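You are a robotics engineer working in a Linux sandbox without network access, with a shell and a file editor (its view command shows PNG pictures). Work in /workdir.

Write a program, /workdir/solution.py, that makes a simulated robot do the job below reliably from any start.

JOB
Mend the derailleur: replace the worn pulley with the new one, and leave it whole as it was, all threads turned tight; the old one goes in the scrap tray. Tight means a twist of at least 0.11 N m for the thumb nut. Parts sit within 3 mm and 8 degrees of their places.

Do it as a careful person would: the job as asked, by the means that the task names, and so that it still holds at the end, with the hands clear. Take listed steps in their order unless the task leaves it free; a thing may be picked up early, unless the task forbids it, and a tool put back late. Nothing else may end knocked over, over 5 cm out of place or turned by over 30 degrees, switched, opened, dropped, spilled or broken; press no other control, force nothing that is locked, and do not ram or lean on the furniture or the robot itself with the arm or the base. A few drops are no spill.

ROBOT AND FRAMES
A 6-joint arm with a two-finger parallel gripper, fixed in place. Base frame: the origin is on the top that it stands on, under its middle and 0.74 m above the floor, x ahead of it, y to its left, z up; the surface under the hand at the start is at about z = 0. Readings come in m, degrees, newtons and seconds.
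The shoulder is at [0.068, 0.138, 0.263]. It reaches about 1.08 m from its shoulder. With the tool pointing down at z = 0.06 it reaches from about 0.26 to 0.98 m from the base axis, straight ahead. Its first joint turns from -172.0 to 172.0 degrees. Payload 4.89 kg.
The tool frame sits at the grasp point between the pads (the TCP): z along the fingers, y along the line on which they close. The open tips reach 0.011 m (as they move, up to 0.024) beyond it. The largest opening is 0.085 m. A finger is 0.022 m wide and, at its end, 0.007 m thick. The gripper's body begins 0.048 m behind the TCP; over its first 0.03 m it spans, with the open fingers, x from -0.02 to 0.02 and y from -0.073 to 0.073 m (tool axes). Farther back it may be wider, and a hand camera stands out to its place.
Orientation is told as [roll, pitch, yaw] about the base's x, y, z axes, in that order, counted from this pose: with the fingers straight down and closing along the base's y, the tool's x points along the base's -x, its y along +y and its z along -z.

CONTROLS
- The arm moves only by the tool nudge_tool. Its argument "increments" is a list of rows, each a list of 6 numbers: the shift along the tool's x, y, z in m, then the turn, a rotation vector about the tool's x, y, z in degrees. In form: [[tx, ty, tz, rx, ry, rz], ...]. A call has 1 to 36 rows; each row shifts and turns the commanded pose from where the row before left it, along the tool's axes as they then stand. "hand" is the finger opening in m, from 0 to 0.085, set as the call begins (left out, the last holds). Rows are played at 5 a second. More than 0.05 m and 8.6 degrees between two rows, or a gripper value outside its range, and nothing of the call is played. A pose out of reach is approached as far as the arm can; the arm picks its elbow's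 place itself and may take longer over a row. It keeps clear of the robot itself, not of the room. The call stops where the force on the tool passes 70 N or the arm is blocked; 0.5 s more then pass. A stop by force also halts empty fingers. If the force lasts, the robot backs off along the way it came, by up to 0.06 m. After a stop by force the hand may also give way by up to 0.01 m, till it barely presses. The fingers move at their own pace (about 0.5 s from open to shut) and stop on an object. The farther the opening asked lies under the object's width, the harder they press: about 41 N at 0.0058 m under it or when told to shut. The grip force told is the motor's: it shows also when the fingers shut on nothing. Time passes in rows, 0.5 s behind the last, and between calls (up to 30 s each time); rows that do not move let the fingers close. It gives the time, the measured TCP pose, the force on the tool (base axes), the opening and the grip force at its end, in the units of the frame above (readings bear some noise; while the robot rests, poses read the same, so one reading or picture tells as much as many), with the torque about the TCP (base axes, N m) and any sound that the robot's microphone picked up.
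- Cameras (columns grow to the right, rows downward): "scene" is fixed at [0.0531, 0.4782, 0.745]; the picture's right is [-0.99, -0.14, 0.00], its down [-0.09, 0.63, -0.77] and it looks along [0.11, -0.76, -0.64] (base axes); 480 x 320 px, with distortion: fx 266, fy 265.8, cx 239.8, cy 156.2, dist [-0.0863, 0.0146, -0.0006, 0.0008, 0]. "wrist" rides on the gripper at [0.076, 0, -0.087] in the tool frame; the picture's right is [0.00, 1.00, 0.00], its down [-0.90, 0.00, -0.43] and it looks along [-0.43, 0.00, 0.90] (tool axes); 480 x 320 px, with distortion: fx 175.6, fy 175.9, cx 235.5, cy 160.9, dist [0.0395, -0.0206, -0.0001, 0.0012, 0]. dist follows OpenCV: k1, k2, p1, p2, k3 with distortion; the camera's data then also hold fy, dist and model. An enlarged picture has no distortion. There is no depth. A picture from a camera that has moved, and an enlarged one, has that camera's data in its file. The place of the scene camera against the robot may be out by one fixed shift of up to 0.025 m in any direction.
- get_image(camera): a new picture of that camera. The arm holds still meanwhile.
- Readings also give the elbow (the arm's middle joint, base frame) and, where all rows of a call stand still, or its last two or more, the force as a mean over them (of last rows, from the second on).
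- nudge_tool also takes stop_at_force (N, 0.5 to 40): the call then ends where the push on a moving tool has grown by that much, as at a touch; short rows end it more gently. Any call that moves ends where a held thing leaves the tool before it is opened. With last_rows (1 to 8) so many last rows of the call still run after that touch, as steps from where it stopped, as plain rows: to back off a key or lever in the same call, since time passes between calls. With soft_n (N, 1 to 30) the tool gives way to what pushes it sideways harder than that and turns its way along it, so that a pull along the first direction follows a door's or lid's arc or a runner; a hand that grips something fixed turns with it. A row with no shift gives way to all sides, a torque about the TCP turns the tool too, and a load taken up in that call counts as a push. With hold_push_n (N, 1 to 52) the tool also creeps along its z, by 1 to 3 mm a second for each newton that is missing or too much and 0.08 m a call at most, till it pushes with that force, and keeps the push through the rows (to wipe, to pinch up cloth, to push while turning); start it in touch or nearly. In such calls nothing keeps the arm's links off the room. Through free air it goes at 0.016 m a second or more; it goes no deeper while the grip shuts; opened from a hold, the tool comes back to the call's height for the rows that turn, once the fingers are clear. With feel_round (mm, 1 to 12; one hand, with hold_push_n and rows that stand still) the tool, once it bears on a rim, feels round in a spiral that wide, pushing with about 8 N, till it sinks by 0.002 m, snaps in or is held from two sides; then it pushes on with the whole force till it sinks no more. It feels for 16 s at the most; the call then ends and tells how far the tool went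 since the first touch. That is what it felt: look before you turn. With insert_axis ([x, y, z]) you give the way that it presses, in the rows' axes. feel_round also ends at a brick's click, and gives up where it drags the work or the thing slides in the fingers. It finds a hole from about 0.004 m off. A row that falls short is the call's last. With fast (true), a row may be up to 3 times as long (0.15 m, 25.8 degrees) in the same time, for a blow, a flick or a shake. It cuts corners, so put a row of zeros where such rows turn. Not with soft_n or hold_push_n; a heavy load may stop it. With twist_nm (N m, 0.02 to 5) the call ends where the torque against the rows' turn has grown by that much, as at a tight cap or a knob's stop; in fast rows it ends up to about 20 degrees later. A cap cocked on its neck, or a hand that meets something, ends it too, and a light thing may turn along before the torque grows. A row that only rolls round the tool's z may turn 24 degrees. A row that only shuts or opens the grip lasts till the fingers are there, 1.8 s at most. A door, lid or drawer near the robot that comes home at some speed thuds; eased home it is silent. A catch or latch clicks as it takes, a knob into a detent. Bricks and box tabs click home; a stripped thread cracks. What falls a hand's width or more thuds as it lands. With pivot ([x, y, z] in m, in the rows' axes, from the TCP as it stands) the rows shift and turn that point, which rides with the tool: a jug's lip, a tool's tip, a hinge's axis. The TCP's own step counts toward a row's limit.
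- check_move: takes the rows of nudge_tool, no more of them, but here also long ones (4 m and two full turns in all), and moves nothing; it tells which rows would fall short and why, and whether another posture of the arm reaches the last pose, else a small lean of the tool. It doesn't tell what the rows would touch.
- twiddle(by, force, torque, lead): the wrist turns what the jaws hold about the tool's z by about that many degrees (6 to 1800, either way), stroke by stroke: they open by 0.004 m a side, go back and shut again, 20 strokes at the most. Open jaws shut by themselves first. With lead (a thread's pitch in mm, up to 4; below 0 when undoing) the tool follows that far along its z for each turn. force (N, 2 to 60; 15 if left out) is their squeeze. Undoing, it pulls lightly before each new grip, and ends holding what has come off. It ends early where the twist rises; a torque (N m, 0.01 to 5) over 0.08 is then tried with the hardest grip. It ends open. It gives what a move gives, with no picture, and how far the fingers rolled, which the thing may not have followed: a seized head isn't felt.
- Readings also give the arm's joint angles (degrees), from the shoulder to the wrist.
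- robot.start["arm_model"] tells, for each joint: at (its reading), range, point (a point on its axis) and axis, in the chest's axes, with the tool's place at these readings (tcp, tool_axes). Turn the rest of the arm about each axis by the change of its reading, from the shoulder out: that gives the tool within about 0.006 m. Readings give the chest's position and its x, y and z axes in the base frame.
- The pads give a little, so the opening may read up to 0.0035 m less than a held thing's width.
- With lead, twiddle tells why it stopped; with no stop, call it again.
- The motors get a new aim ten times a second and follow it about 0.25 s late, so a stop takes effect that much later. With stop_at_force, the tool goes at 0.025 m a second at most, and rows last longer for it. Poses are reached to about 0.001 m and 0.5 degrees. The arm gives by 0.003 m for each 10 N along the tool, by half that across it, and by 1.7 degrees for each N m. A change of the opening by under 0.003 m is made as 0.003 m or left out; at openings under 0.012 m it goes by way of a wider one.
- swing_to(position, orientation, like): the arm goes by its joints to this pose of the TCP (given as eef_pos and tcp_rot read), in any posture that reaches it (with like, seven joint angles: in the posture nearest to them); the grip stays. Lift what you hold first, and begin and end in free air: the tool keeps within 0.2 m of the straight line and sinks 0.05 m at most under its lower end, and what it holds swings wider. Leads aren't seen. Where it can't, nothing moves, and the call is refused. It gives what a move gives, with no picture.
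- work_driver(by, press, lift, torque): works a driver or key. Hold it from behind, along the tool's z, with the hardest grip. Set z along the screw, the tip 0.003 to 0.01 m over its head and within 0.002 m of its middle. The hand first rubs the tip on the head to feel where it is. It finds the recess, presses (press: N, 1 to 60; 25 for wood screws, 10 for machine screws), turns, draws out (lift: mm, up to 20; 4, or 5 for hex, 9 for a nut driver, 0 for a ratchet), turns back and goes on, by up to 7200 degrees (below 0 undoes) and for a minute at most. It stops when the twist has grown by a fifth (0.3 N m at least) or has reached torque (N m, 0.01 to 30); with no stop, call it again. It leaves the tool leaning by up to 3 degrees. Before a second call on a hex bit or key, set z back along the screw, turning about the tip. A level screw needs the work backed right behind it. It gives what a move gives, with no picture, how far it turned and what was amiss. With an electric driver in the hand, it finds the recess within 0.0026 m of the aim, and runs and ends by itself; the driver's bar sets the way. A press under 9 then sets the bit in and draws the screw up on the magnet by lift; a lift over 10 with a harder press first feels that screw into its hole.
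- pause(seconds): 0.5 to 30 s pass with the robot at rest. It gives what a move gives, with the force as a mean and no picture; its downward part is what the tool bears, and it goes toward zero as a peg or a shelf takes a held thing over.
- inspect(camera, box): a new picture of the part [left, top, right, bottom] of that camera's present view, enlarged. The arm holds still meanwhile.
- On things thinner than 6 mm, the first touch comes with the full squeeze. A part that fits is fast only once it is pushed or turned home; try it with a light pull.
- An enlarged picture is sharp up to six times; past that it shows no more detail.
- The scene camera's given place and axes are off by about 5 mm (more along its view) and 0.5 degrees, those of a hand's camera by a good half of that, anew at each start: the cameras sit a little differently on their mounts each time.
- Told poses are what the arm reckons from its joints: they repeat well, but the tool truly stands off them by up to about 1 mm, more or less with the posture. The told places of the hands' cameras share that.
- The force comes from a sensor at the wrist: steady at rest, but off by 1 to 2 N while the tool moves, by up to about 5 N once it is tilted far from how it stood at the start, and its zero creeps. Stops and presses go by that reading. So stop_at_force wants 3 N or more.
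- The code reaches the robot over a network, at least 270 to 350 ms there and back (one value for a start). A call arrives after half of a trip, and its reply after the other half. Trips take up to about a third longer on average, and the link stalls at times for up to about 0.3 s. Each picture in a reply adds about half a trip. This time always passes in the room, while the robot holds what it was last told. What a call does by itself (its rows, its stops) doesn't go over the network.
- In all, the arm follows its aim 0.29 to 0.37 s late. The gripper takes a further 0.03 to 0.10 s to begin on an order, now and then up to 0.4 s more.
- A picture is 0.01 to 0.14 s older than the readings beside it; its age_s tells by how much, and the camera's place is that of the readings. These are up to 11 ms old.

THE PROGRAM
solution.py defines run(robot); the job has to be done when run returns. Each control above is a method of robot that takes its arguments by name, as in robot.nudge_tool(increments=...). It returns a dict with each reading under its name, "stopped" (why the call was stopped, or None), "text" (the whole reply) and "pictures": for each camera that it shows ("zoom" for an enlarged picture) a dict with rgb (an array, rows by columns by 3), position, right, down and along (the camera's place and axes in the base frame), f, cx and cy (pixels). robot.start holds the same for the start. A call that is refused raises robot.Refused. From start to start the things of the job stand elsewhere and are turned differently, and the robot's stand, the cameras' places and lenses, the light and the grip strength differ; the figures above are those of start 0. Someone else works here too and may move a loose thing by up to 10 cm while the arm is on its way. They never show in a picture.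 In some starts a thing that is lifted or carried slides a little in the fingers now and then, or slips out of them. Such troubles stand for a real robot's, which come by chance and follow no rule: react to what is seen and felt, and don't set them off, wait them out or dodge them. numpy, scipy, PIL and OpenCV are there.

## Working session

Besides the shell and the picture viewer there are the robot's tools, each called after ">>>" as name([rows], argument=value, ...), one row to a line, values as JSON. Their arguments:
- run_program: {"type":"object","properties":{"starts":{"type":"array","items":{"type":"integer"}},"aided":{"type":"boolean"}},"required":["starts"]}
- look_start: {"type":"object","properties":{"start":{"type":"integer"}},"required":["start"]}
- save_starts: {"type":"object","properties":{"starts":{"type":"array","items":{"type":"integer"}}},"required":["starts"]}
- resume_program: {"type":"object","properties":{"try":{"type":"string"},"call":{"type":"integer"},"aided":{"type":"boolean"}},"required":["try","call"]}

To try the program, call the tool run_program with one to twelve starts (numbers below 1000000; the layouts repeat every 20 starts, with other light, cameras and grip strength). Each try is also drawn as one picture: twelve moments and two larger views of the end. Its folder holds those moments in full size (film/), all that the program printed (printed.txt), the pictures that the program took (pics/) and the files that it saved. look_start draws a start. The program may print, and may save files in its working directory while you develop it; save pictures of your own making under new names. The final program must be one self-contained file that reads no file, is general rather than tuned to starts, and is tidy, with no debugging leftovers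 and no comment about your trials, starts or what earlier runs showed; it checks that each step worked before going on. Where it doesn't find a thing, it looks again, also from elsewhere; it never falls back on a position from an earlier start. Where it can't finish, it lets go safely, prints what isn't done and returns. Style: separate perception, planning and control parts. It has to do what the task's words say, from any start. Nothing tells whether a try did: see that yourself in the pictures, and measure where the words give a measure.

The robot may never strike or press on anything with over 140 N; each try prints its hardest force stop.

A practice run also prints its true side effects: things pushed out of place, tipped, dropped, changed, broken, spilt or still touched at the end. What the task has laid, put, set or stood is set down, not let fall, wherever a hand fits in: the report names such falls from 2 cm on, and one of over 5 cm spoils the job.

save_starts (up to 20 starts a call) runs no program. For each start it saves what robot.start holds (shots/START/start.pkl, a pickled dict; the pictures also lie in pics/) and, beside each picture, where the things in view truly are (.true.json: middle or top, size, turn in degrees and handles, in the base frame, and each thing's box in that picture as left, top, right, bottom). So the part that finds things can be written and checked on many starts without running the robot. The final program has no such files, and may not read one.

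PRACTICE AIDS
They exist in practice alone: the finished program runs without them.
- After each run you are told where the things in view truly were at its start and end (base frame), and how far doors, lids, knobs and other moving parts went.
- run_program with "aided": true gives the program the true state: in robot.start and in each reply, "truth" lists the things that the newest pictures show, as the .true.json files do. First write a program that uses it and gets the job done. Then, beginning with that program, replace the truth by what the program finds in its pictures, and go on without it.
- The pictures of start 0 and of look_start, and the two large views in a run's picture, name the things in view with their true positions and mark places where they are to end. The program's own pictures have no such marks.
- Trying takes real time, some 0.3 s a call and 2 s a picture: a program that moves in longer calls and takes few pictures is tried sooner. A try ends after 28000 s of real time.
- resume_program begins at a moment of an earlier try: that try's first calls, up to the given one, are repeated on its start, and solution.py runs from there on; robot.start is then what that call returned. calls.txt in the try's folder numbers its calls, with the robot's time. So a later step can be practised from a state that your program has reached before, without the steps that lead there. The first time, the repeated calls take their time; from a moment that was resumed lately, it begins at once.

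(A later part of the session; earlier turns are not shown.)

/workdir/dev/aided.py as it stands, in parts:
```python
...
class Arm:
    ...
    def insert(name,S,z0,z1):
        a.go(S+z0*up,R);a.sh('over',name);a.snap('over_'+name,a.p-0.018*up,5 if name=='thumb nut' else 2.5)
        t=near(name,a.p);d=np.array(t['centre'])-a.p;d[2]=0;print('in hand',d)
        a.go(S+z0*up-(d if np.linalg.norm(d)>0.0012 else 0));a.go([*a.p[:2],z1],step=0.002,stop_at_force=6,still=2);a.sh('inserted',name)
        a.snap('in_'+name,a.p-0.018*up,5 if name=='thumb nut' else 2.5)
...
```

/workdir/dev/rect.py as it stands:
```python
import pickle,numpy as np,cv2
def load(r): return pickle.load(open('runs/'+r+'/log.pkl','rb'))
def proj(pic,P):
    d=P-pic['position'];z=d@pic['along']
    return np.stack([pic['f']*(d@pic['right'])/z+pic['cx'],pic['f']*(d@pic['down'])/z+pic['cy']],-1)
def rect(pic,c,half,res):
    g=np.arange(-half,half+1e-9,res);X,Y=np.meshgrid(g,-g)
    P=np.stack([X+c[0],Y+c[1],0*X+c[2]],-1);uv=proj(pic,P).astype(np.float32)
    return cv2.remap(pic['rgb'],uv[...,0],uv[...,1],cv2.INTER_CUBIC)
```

View /workdir/pics/m1.png

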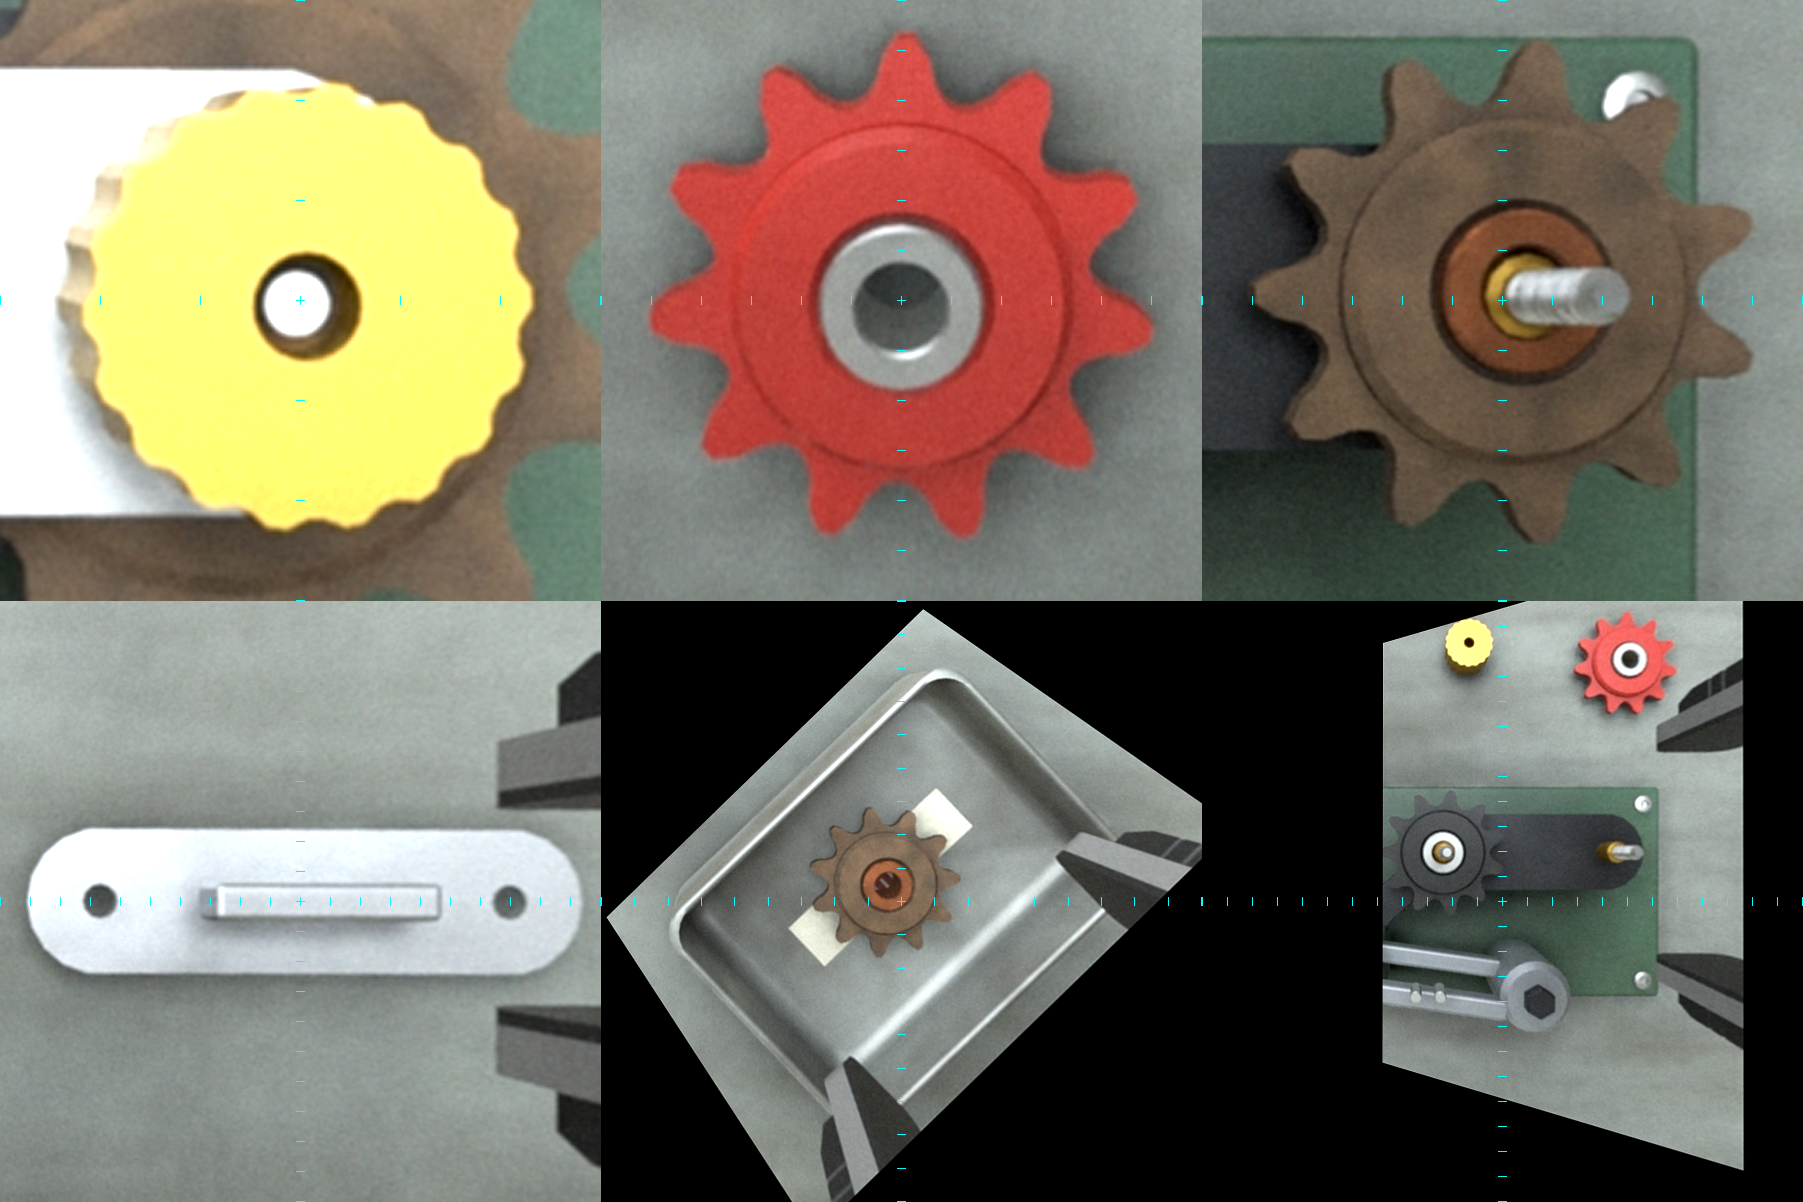

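```bash
cd /workdir; python3 - <<'EOF'
import sys;sys.path.insert(0,'dev')
from rect import *
import json
from scipy.optimize import least_squares
from scipy.ndimage import map_coordinates,gaussian_filter
def ld(f):
    d=json.load(open(f+'.json'));d={k:(np.array(v) if isinstance(v,list) else v) for k,v in d.items()};d['rgb']=cv2.imread(f+'.png')[...,::-1].copy();return d
def prof(pic,c,ch,r0,r1,N):
    im=gaussian_filter(pic['rgb'].astype(float)@ch,0.7)
    ph=np.radians(np.arange(0,360,0.5));r=np.arange(r0,r1,0.00002)
    c=np.array(c)
    for it in range(3):
        P=c+np.stack([np.outer(np.cos(ph),r),np.outer(np.sin(ph),r),np.zeros((len(ph),len(r)))],-1)
        uv=proj(pic,P);s=map_coordinates(im,[uv[...,1],uv[...,0]],order=1)
        mid=(s[:,:5].mean(1)+s[:,-5:].mean(1))/2
        e=r[np.argmax(s<mid[:,None],1)]
        c[:2]+=[2*np.mean(e*np.cos(ph)),2*np.mean(e*np.sin(ph))]
    p0=np.angle(np.sum(e*np.exp(1j*N*ph)))/N
    a=np.abs((np.degrees(ph-p0)+180/N)%(360/N)-180/N)
    print([(k,round(1000*np.median(e[(a>=k-.5)&(a<k+.5)]),2)) for k in range(int(180/N)+1)],e.mean())
prof(ld('runs/002_start9/pics/029_zoom'),[0.4285,0.0015,0.0062],[1,-1,0],0.012,0.028,11)
prof(ld('runs/002_start9/pics/019_zoom'),[0.4045,-0.0905,0.058],[0,1,-1],0.009,0.0122,18)
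# colours
for r in ['010_start9']+['011_start%d'%s for s in (107,112,113,101,116)]:
    L=load(r);out=[]
    for tag in ('survey2','calibwide0','calibwide-90'):
        e=[e for e in L if e['tag']==tag][0];T={t['name']:t for t in e['truth'] if 'centre' in t}
        pl=np.array(T['cage plate']['centre']);w=np.array(T['worn pulley']['centre']);u=(w-pl);u[2]=0;u/=np.linalg.norm(u);v=np.array([-u[1],u[0],0])
        pts={'nut':w+[0,0,.02]+.007*v,'rust':w+.0145*v+[0,0,.003],'green':pl*[1,1,0]+.05*u-.045*v+[0,0,.004],'table':pl*[1,1,0]+.06*v,'plate':pl+0.0085*v-[0,0,.003]}
        s=''
        for k,p in pts.items():
            x,y=proj(e['pic'],p).round().astype(int)
            if 1<x<478 and 1<y<318: s+=' %s %s'%(k,e['pic']['rgb'][y-1:y+2,x-1:x+2].reshape(-1,3).mean(0).round().astype(int))
        print(r[4:],tag[-7:],s)
EOF
```

```text
[(0, np.float64(25.43)), (1, np.float64(25.41)), (2, np.float64(25.27)), (3, np.float64(25.0)), (4, np.float64(24.53)), (5, np.float64(23.94)), (6, np.float64(23.35)), (7, np.float64(22.56)), (8, np.float64(21.58)), (9, np.float64(20.95)), (10, np.float64(20.42)), (11, np.float64(19.99)), (12, np.float64(19.7)), (13, np.float64(19.47)), (14, np.float64(19.31)), (15, np.float64(19.21)), (16, np.float64(19.2))] 0.021993861111110707
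[(0, np.float64(11.22)), (1, np.float64(11.2)), (2, np.float64(11.18)), (3, np.float64(11.13)), (4, np.float64(11.04)), (5, np.float64(10.94)), (6, np.float64(10.85)), (7, np.float64(10.76)), (8, np.float64(10.72)), (9, np.float64(10.68)), (10, np.float64(10.68))] 0.010941749999999919
start9 survey2  nut [170 141  60] rust [66 59 53] green [57 73 62] table [ 99 103 101] plate [182 191 196]
start9 ibwide0  nut [115  93  39] rust [74 66 57] green [56 74 62] table [113 118 115] plate [149 156 160]
start9 wide-90  nut [120  95  38] rust [77 68 56] green [52 61 50] table [106 112 108] plate [144 151 156]
start107 survey2  nut [150 125  55] rust [104 105 100] green [54 71 60] table [ 98 105 100] plate [153 163 164]
start107 ibwide0  nut [102  84  33] rust [108 110 107] green [53 72 58] table [109 117 111] plate [121 130 130]
start107 wide-90  nut [105  85  32] rust [70 60 48] green [51 51 39] table [ 99 104  98] plate [128 138 138]
start112 survey2  nut [147 119  49] rust [61 52 44] green [49 64 53] table [94 98 93] plate [151 157 159]
start112 ibwide0  nut [106  84  33] rust [66 57 49] green [53 69 56] table [109 113 107] plate [130 135 136]
start112 wide-90  nut [108  84  31] rust [67 59 50] green [48 63 51] table [106 110 104] plate [128 133 135]
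start113 survey2  nut [149 130  90] rust [83 68 55] green [61 77 63] table [107 109 100] plate [135 137 136]
start113 ibwide0  nut [115  89  35] rust [84 70 56] green [55 70 57] table [106 108 100] plate [155 158 157]
start113 wide-90  nut [130 100  38] rust [69 59 49] green [55 56 44] table [109 112 104] plate [140 143 142]
start101 survey2  nut [197 163  72] rust [91 78 66] green [70 90 75] table [121 126 119] plate [200 207 208]
start101 ibwide0  nut [126 101  46] rust [92 78 64] green [65 86 70] table [124 130 122] plate [158 162 162]
start101 wide-90  nut [128 101  43] rust [81 76 68] green [36 36 35] table [121 126 120] plate [135 142 143]
start116 survey2  nut [167 138  68] rust [77 64 53] green [57 74 61] table [111 115 106] plate [175 180 179]
start116 ibwide0  nut [119  95  38] rust [92 77 63] green [59 78 62] table [121 124 114] plate [158 165 164]
start116 wide-90  nut [117  92  33] rust [83 70 55] green [69 58 35] table [109 113 105] plate [145 151 151]
```

```bash
cd /workdir && ls && ls dev runs && wc -l dev/*.py && cat dev/aided.py
```

```text
dev
pics
runs
shots
solution.py
start0
dev:
aided.py
base.py
events.py
logm.py
mont.py
rect.py
tri.py

runs:
002_start9
003_start9
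004_start9
005_start9
006_start9
007_start9
008_start9
009_start9
010_start9
011_start101
011_start107
011_start112
011_start113
011_start116
  131 dev/aided.py
   65 dev/base.py
   19 dev/events.py
   14 dev/logm.py
   10 dev/mont.py
    9 dev/rect.py
   14 dev/tri.py
  262 total
import numpy as np, cv2, pickle, json
from scipy.spatial.transform import Rotation as Rot
R0=np.diag([-1.,1.,-1.]);Z=[0.]*6
def rot_of(rpy): return Rot.from_euler('xyz',rpy,degrees=True).as_matrix()@R0
def down(y): return rot_of([0,0,y])
def tip(w): return 0.011+np.sqrt(0.0575**2-(0.037-(0.085-w)/2)**2)-0.044
class Arm:
    def __init__(s,robot):
        s.r=robot; s.last=robot.start; s.sync(); s.log=[]; s.trace=[]
    def sync(s):
        s.p=np.array(s.last['eef_pos'],float); s.R=rot_of(s.last['tcp_rot'])
    def go(s,p=None,R=None,step=0.045,ang=8.0,lead=0,still=0,**kw):
        R=s.R if R is None else R; p=s.p if p is None else np.array(p,float)
        p0,Ra=s.p.copy(),s.R.copy()
        rv=Rot.from_matrix(Ra.T@R).as_rotvec()
        n=int(np.ceil(max(np.linalg.norm(p-p0)/step,np.degrees(np.linalg.norm(rv))/ang)-1e-6))
        rows=[Z]*lead
        for i in range(1,n+1):
            t=np.round(s.R.T@(p0+(p-p0)*i/n-s.p),4)
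            r=np.round(Rot.from_matrix(s.R.T@Ra@Rot.from_rotvec(rv*i/n).as_matrix()).as_rotvec(degrees=True),1)
            s.p=s.p+s.R@t;s.R=s.R@Rot.from_rotvec(r,degrees=True).as_matrix()
            rows.append([float(x) for x in (*t,*r)])
        rows+=[Z]*still
        return s.play(rows or [Z],**kw)
    def play(s,rows,**kw):
        for i in range(0,len(rows),36):
            s.last=s.r.nudge_tool(increments=rows[i:i+36],**kw)
            s.trace.append({k:v for k,v in s.last.items() if k not in('pictures',)})
            if s.last['stopped']: s.sync();break
        return s.last
    def stroke(s,deg,hand,dz=0,**kw):
        n=int(np.ceil(abs(deg)/24));d=round(deg/n,1)
        rows=[Z]+[[0,0,-dz if i==0 else 0,0,0,-d] for i in range(n)]
        if dz: rows=[Z,[0,0,-dz,0,0,0]]+[[0,0,0,0,0,-d]]*n
        s.R=Rot.from_euler('z',d*n,degrees=True).as_matrix()@s.R;s.p=s.p+[0,0,dz]
        return s.play(rows,hand=hand,**kw)
    def sh(s,tag,name=None):
        l=s.last
        print(tag,l['time_s'],l['eef_pos'],l['tcp_rot'],'F',l.get('mean force',l['wrist_force']),'w',l['width'],l['gripper_force'],(l['stopped'] or '')[:60],[(x['centre'],x['yaw'],x['tilt']) for x in thing(l,name)] if name else '',l.get('sound',''))
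    def snap(s,tag,P=None,z=1):
        if P is None: r=s.r.get_image(camera='wrist');pic=r['pictures']['wrist']
        else:
            d=s.R.T@(np.array(P)-s.p)-[0.076,0,-0.087]
            zc=d@[-0.43,0,0.903];u=235.5+175.6*d[1]/zc;v=160.9+175.6*(d@[-0.903,0,-0.43])/zc
            w,h=240/z,160/z;u=np.clip(u,w,480-w);v=np.clip(v,h,320-h)
            r=s.r.inspect(camera='wrist',box=[int(u-w),int(v-h),int(u+w),int(v+h)]);pic=r['pictures']['zoom']
        s.log.append(dict(tag=tag,pic=pic,truth=r['truth'],P=P,p=s.last['eef_pos'],rpy=s.last['tcp_rot'],w=s.last['width'],keys=list(r.keys())))
        s.truth=r
        return r
def thing(rep,name):
    return [x for x in rep['truth'] if x['name']==name and 'centre' in x]
def run(robot):
    a=Arm(robot)
    try: job(a,robot)
    finally: pickle.dump(a.log,open('log.pkl','wb'));pickle.dump(a.trace,open('trace.pkl','wb'))
def job(a,robot):
    pl=thing(robot.start,'cage plate')[0];yaw=(pl['yaw']+360)%360-180
    c=np.array(pl['centre']);c[2]=0;u=np.array([np.cos(np.radians(yaw)),np.sin(np.radians(yaw)),0]);v=np.array([-u[1],u[0],0]);up=np.array([0,0,1.])
    studs=[c+0.034*u,c-0.034*u];R=down(yaw)
    a.go([*a.p[:2],0.35]);a.go(c+0.05*v+0.33*up,R);a.snap('survey');a.snap('survey2',c+0.1*u+0.03*v,2);a.snap('survey4',c+0.04*up,4)
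    def near(name,P): return min(thing(a.truth,name),key=lambda x:np.linalg.norm(np.array(x['centre'])-P))
    pn=np.array(thing(robot.start,'new pulley')[0]['centre'])
    a.go(c+0.17*up+0.03*v,R)
    for dy in (0,-90,30):
        for k in (0,1):
            a.go(a.p,down(yaw+dy) if dy!=70 or k else down(yaw));a.go(studs[k]+0.10*up,down(yaw+dy));a.snap('calib%d_%d'%(dy,k),studs[k]+0.055*up,6)
        a.snap('calibwide%d'%dy,c+0.04*up,2)
    a.go(c+0.12*up,R)
    cands=[c+du*u+dv*v for dv in (0.10,0.17) for du in (-0.02,0.06,0.14)]
    cands=[q for q in cands if np.linalg.norm(q[:2]-pn[:2])>0.07 and np.linalg.norm(q[:2])>0.3]
    park=cands[:3] if len(cands)>=3 else [c+du*u+0.2*v for du in (0.04,0.12,0.2)]
    def setdown(P,z,name,w):
        a.go([*P[:2],a.p[2]],R);a.sh('carried',name);a.go([*P[:2],z+0.012]);a.snap('held_'+name,a.p-0.018*up,3);a.go([*P[:2],z-0.006],step=0.003,stop_at_force=4);a.sh('set',name)
        a.go(lead=1,hand=w);a.go([*P[:2],0.095]);a.snap('left_'+name,[*P[:2],0.005],3)
    def pick(name,P,z,wo,wc,y=None):
        for attempt in range(4):
            a.go([*P[:2],0.10],R,hand=wo);a.snap('wide_'+name);t=near(name,P);P=np.array(t['centre'])
            a.go([*P[:2],z+0.035],R);a.snap('pre_'+name,P,4 if name=='thumb nut' else 2.5);t=near(name,P)
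            if np.linalg.norm(np.array(t['centre'])-P)>0.002: print('MOVED',name,P,t);P=np.array(t['centre']);continue
            a.go([*P[:2],z],step=0.005,stop_at_force=6);a.sh('at',name)
            a.go(lead=2,hand=wc);a.sh('gripped',name);a.snap('grip_'+name,P,6 if name=='thumb nut' else 2.5)
            a.go([*P[:2],0.095],step=0.02);a.sh('lifted',name)
            if a.last['gripper_force']>5 and a.last['width']>wc+0.002: return
            print('LOST',name);a.snap('lost')
    for k in (0,1):
        a.go(studs[k]+0.095*up,down(yaw-36),hand=0.029);a.go(studs[k]+0.0728*up,step=0.005,stop_at_force=6)
        for i in range(45):
            a.stroke(72,0.0 if i==0 else 0.016)
            if i==0: a.snap('nut_on_stud',studs[k]+0.055*up,6)
            if i>=28:
                a.go(a.p+0.0025*up,still=2)
                if a.last['mean force'][2]>-2: break
                a.go(a.p-0.0025*up)
            a.stroke(-72,0.029,dz=0.0003 if 12<i<28 else 0)
        a.sh('off after %d'%i,'thumb nut')
        a.go([*a.p[:2],0.095],step=0.01);a.snap('nut_lifted',a.p-0.018*up,6)
        setdown(park[k],0.026,'thumb nut',0.034)
    a.go(c+0.10*up,R,hand=0.02);a.snap('plate_on',c+0.05*up,2.5)
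    for k in (0,1):
        a.go(studs[k]+0.10*up,R);a.snap('stud%d'%k,studs[k]+0.05*up,6)
    a.go(c+0.10*up,R)
    a.go(c+0.0715*up,step=0.005,stop_at_force=6);a.go(lead=2,hand=0.0);a.sh('plate grip','cage plate');a.snap('plate_grip',c+0.046*up-0.01*u,2.5);a.snap('plate_grip6',studs[1]+0.046*up,6)
    a.go(c+0.095*up,step=0.003,stop_at_force=10);a.sh('plate lifted','cage plate');a.snap('plate_lifted',a.p-0.025*up-0.01*u,2.5)
    setdown(park[2],0.0285,'cage plate',0.02)
    a.go(studs[0]+0.10*up,R,hand=0.06);a.snap('worn_on',studs[0]+0.04*up,4);a.snap('worn_wide',c+0.04*up,2)
    a.go(studs[0]+0.0545*up,step=0.005,stop_at_force=6);a.sh('at worn');a.go(lead=2,hand=0.042);a.sh('worn grip','worn pulley');a.snap('worn_grip',studs[0]+0.04*up,3)
    a.go(studs[0]+0.095*up,step=0.003,stop_at_force=10);a.sh('worn lifted','worn pulley');a.snap('worn_lifted',a.p-0.016*up,3)
    a.go(a.p+0.05*up+0.1*u);a.snap('tray_wide')
    tr=[x for x in a.truth['truth'] if x['name']=='scrap tray'] or [x for x in robot.start['truth'] if x['name']=='scrap tray']
    T=np.array(tr[0].get('top',tr[0].get('centre')));ty=(tr[0]['yaw']+90-yaw+90)%180-90+yaw
    a.go([*T[:2],0.10],down(ty));a.snap('tray_above');Rk=R;R=down(ty)
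    setdown(T,0.025,'worn pulley',0.058);R=Rk
    a.go(studs[0]+0.10*up,R);a.snap('bare_stud',studs[0]+0.04*up,6);a.snap('bare_wide',c+0.04*up,2)
    pick('new pulley',pn,0.0225,0.062,0.042)
    def insert(name,S,z0,z1):
        a.go(S+z0*up,R);a.sh('over',name);a.snap('over_'+name,a.p-0.018*up,5 if name=='thumb nut' else 2.5)
        t=near(name,a.p);d=np.array(t['centre'])-a.p;d[2]=0;print('in hand',d)
        a.go(S+z0*up-(d if np.linalg.norm(d)>0.0012 else 0));a.go([*a.p[:2],z1],step=0.002,stop_at_force=6,still=2);a.sh('inserted',name)
        a.snap('in_'+name,a.p-0.018*up,5 if name=='thumb nut' else 2.5)
    insert('new pulley',studs[0],0.085,0.050);a.go(lead=1,hand=0.06);a.go([*a.p[:2],0.10]);a.sh('left','new pulley');a.snap('new_on',studs[0]+0.04*up,4)
    pick('cage plate',park[2],0.0285,0.02,0.0)
    insert('cage plate',c,0.092,0.066);a.go(lead=1,hand=0.02);a.go([*a.p[:2],0.10]);a.sh('left','cage plate');a.snap('plate_back',c+0.05*up,2.5)
    for k in (1,0):
        pick('thumb nut',park[k],0.026,0.034,0.016)
        R=down(yaw+36);insert('thumb nut',studs[k],0.09,0.068);R=Rk
        for i in range(45):
            a.stroke(-72,0.016)
            if a.last['wrist_torque'][2]>0.1: break
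            a.stroke(72,0.029,dz=-0.0004 if i<10 else 0)
        print(i,a.last['wrist_torque']);a.sh('tight','thumb nut');a.go(lead=1,hand=0.032);a.go([*a.p[:2],0.10])
    a.go(c+0.13*up,R);a.snap('end',c+0.04*up,2)
```

```bash
cd /workdir && cat dev/rect.py dev/mont.py dev/logm.py dev/base.py; cat shots/0/pics/*wrist*.true.json | head -60
```

```text
import pickle,numpy as np,cv2
def load(r): return pickle.load(open('runs/'+r+'/log.pkl','rb'))
def proj(pic,P):
    d=P-pic['position'];z=d@pic['along']
    return np.stack([pic['f']*(d@pic['right'])/z+pic['cx'],pic['f']*(d@pic['down'])/z+pic['cy']],-1)
def rect(pic,c,half,res):
    g=np.arange(-half,half+1e-9,res);X,Y=np.meshgrid(g,-g)
    P=np.stack([X+c[0],Y+c[1],0*X+c[2]],-1);uv=proj(pic,P).astype(np.float32)
    return cv2.remap(pic['rgb'],uv[...,0],uv[...,1],cv2.INTER_CUBIC)
import sys
from PIL import Image, ImageDraw
out=sys.argv[1];cols=int(sys.argv[2]);sc=float(sys.argv[3]);fs=sys.argv[4:]
W,H=int(480*sc),int(320*sc)
M=Image.new('RGB',(W*cols,H*((len(fs)+cols-1)//cols)))
for i,f in enumerate(fs):
    im=Image.open(f).convert('RGB').resize((W,H),Image.LANCZOS)
    ImageDraw.Draw(im).text((3,3),'/'.join(f.split('/')[-3::2]),fill=(255,255,0))
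    M.paste(im,(W*(i%cols),H*(i//cols)))
M.save(out)
import sys,pickle,re
from PIL import Image, ImageDraw
out=sys.argv[1];cols=int(sys.argv[2]);sc=float(sys.argv[3]);pat=sys.argv[4]
ims=[]
for r in sys.argv[5:]:
    for i,e in enumerate(pickle.load(open(r+'/log.pkl','rb'))):
        if re.fullmatch(pat,e['tag']): ims.append((r.split('/')[-1]+' %d '%i+e['tag'],e['pic']['rgb']))
W,H=int(480*sc),int(320*sc)
M=Image.new('RGB',(W*cols,H*((len(ims)+cols-1)//cols)))
for i,(t,a) in enumerate(ims):
    im=Image.fromarray(a).resize((W,H),Image.LANCZOS)
    ImageDraw.Draw(im).text((3,3),t,fill=(255,255,0))
    M.paste(im,(W*(i%cols),H*(i//cols)))
M.save(out)
import numpy as np, cv2, pickle
from scipy.spatial.transform import Rotation as Rot
R0=np.diag([-1.,1.,-1.])
def rot_of(rpy): return Rot.from_euler('xyz',rpy,degrees=True).as_matrix()@R0
class Arm:
    def __init__(s,robot):
        s.r=robot; s.last=robot.start
        s.p=np.array(robot.start['eef_pos'],float); s.R=rot_of(robot.start['tcp_rot'])
    def sync(s):
        s.p=np.array(s.last['eef_pos'],float); s.R=rot_of(s.last['tcp_rot'])
    def rows(s,p,R,step=0.045,ang=8.0,n=None):
        p=np.array(p,float)
        rv=Rot.from_matrix(s.R.T@R).as_rotvec()
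        n=n or max(1,int(np.ceil(max(np.linalg.norm(p-s.p)/step,np.degrees(np.linalg.norm(rv))/ang))))
        out=[];Rc=s.R.copy();dR=Rot.from_rotvec(rv/n).as_matrix()
        for i in range(n):
            out.append(list(Rc.T@(p-s.p)/n)+list(np.degrees(rv/n)));Rc=Rc@dR
        return [[float(x) for x in r] for r in out]
    def go(s,p,R=None,step=0.045,ang=8.0,still=0,**kw):
        R=s.R if R is None else R
        rows=s.rows(p,R,step,ang)+[[0.]*6]*still
        for i in range(0,len(rows),36):
            s.last=s.r.nudge_tool(increments=rows[i:i+36],**kw)
            if s.last['stopped']: break
        s.p=np.array(p,float);s.R=R
        if s.last['stopped']: s.sync()
        return s.last
    def show(s,tag=''):
        l=s.last
        print(tag,'t',l['time_s'],'cmd',np.round(s.p,4),'pos',l['eef_pos'],l['tcp_rot'],'F',l['wrist_force'],'T',l['wrist_torque'],'w',l['width'],l['gripper_force'],'stop',l['stopped'])
def proj(pic,P):
    d=np.asarray(P)-pic['position']
    x=d@pic['right']/(d@pic['along']);y=d@pic['down']/(d@pic['along'])
    k=pic.get('dist')
    if k is not None:
        r2=x*x+y*y;g=1+k[0]*r2+k[1]*r2*r2+k[4]*r2**3
        x,y=x*g+2*k[2]*x*y+k[3]*(r2+2*x*x),y*g+k[2]*(r2+2*y*y)+2*k[3]*x*y
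    return np.array([pic['f']*x+pic['cx'],pic.get('fy',pic['f'])*y+pic['cy']]).T
def zoom(robot,pic,P,z,cam='wrist'):
    u,v=proj(pic,P);w,h=240/z,160/z
    u=np.clip(u,w,480-w);v=np.clip(v,h,320-h)
    return robot.inspect(camera=cam,box=[int(u-w),int(v-h),int(u+w),int(v+h)])
def thing(rep,name):
    t=rep['truth']
    t=t['things'] if isinstance(t,dict) else t
    return [x for x in t if x['name']==name]
def tr(rep,name):
    return [(x['centre'],x['yaw'],x['tilt']) for x in thing(rep,name) if 'centre' in x]
def roll(a,deg,dz=0.,step=24,still=0,**kw):
    n=max(1,int(np.ceil(abs(deg)/step)))
    a.last=a.r.nudge_tool(increments=[[0,0,-dz/n,0,0,-deg/n]]*n+[[0]*6]*still,**kw)
    a.R=Rot.from_euler('z',deg,degrees=True).as_matrix()@a.R;a.p=a.p+[0,0,dz]
    if a.last['stopped']: a.sync()
    return a.last
def grip(a,w,n=1):
    a.last=a.r.nudge_tool(increments=[[0]*6]*n,hand=w);return a.last
def sh(a,tag,name='thumb nut',i=0):
    l=a.last;t=tr(l,name)
    print(tag,l['time_s'],l['eef_pos'],l['tcp_rot'],'F',l.get('mean force',l['wrist_force']),'Tz',l['wrist_torque'][2],'w',l['width'],l['gripper_force'],(l['stopped'] or '')[:60],t[i] if i is not None and len(t)>i else t,l.get('sound',''))
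def stroke(a,deg,dz,hand,lead=1,still=0,**kw):
    n=max(1,int(np.ceil(abs(deg)/24)))
    a.last=a.r.nudge_tool(increments=[[0]*6]*lead+[[0,0,-dz/n,0,0,-deg/n]]*n+[[0]*6]*still,hand=hand,**kw)
    a.R=Rot.from_euler('z',deg,degrees=True).as_matrix()@a.R;a.p=a.p+[0,0,dz]
    if a.last['stopped']: a.sync()
    return a.last
{"time_s": 0.0, "things": [{"name": "upper pulley", "centre": [0.336, -0.09, 0.038], "size": [0.049, 0.048, 0.01], "yaw": 180.0, "tilt": 0, "foot_top_z": [0.033, 0.043]}, {"name": "new pulley", "centre": [0.55, 0.024, 0.005], "size": [0.049, 0.048, 0.01], "yaw": -42.0, "tilt": 0, "foot_top_z": [0.0, 0.01], "box": [186, 71, 211, 98]}, {"name": "cage plate", "centre": [0.37, -0.09, 0.049], "size": [0.092, 0.024, 0.012], "yaw": 180.0, "tilt": 0, "foot_top_z": [0.043, 0.055], "box": [107, -26, 120, -6]}, {"name": "thumb nut", "centre": [0.404, -0.09, 0.052], "size": [0.022, 0.022, 0.012], "yaw": 180.0, "tilt": 0, "foot_top_z": [0.046, 0.058], "box": [98, -26, 118, -9]}, {"name": "thumb nut", "centre": [0.336, -0.09, 0.052], "size": [0.022, 0.022, 0.012], "yaw": 180.0, "tilt": 0, "foot_top_z": [0.046, 0.058]}, {"name": "worn pulley", "centre": [0.404, -0.09, 0.038], "size": [0.049, 0.048, 0.01], "yaw": 180.0, "tilt": 0, "foot_top_z": [0.033, 0.043], "box": [97, -26, 131, 5]}, {"name": "scrap tray", "top": [0.67, -0.07, 0.004], "size": [0.11, 0.08], "yaw": 180.0}, {"name": "scrap tray", "centre": [0.67, -0.07, 0.014], "size": [0.12, 0.09, 0.028], "yaw": 180.0, "tilt": 0, "foot_top_z": [0.0, 0.028], "box": [135, 114, 186, 166]}]}
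```

```bash
cd /workdir && python dev/logm.py pics/m1.png 4 0.8 '.*' runs/011_start107 && python -c "
from PIL import Image
im=Image.open('/workdir/pics/m1.png');print(im.size)
w,h=im.size
im.crop((0,0,w,256*5)).save('/workdir/pics/m1a.png');im.crop((0,256*5,w,256*10)).save('/workdir/pics/m1b.png');im.crop((0,256*10,w,h)).save('/workdir/pics/m1c.png')"
```

```text
(1536, 4096)
```

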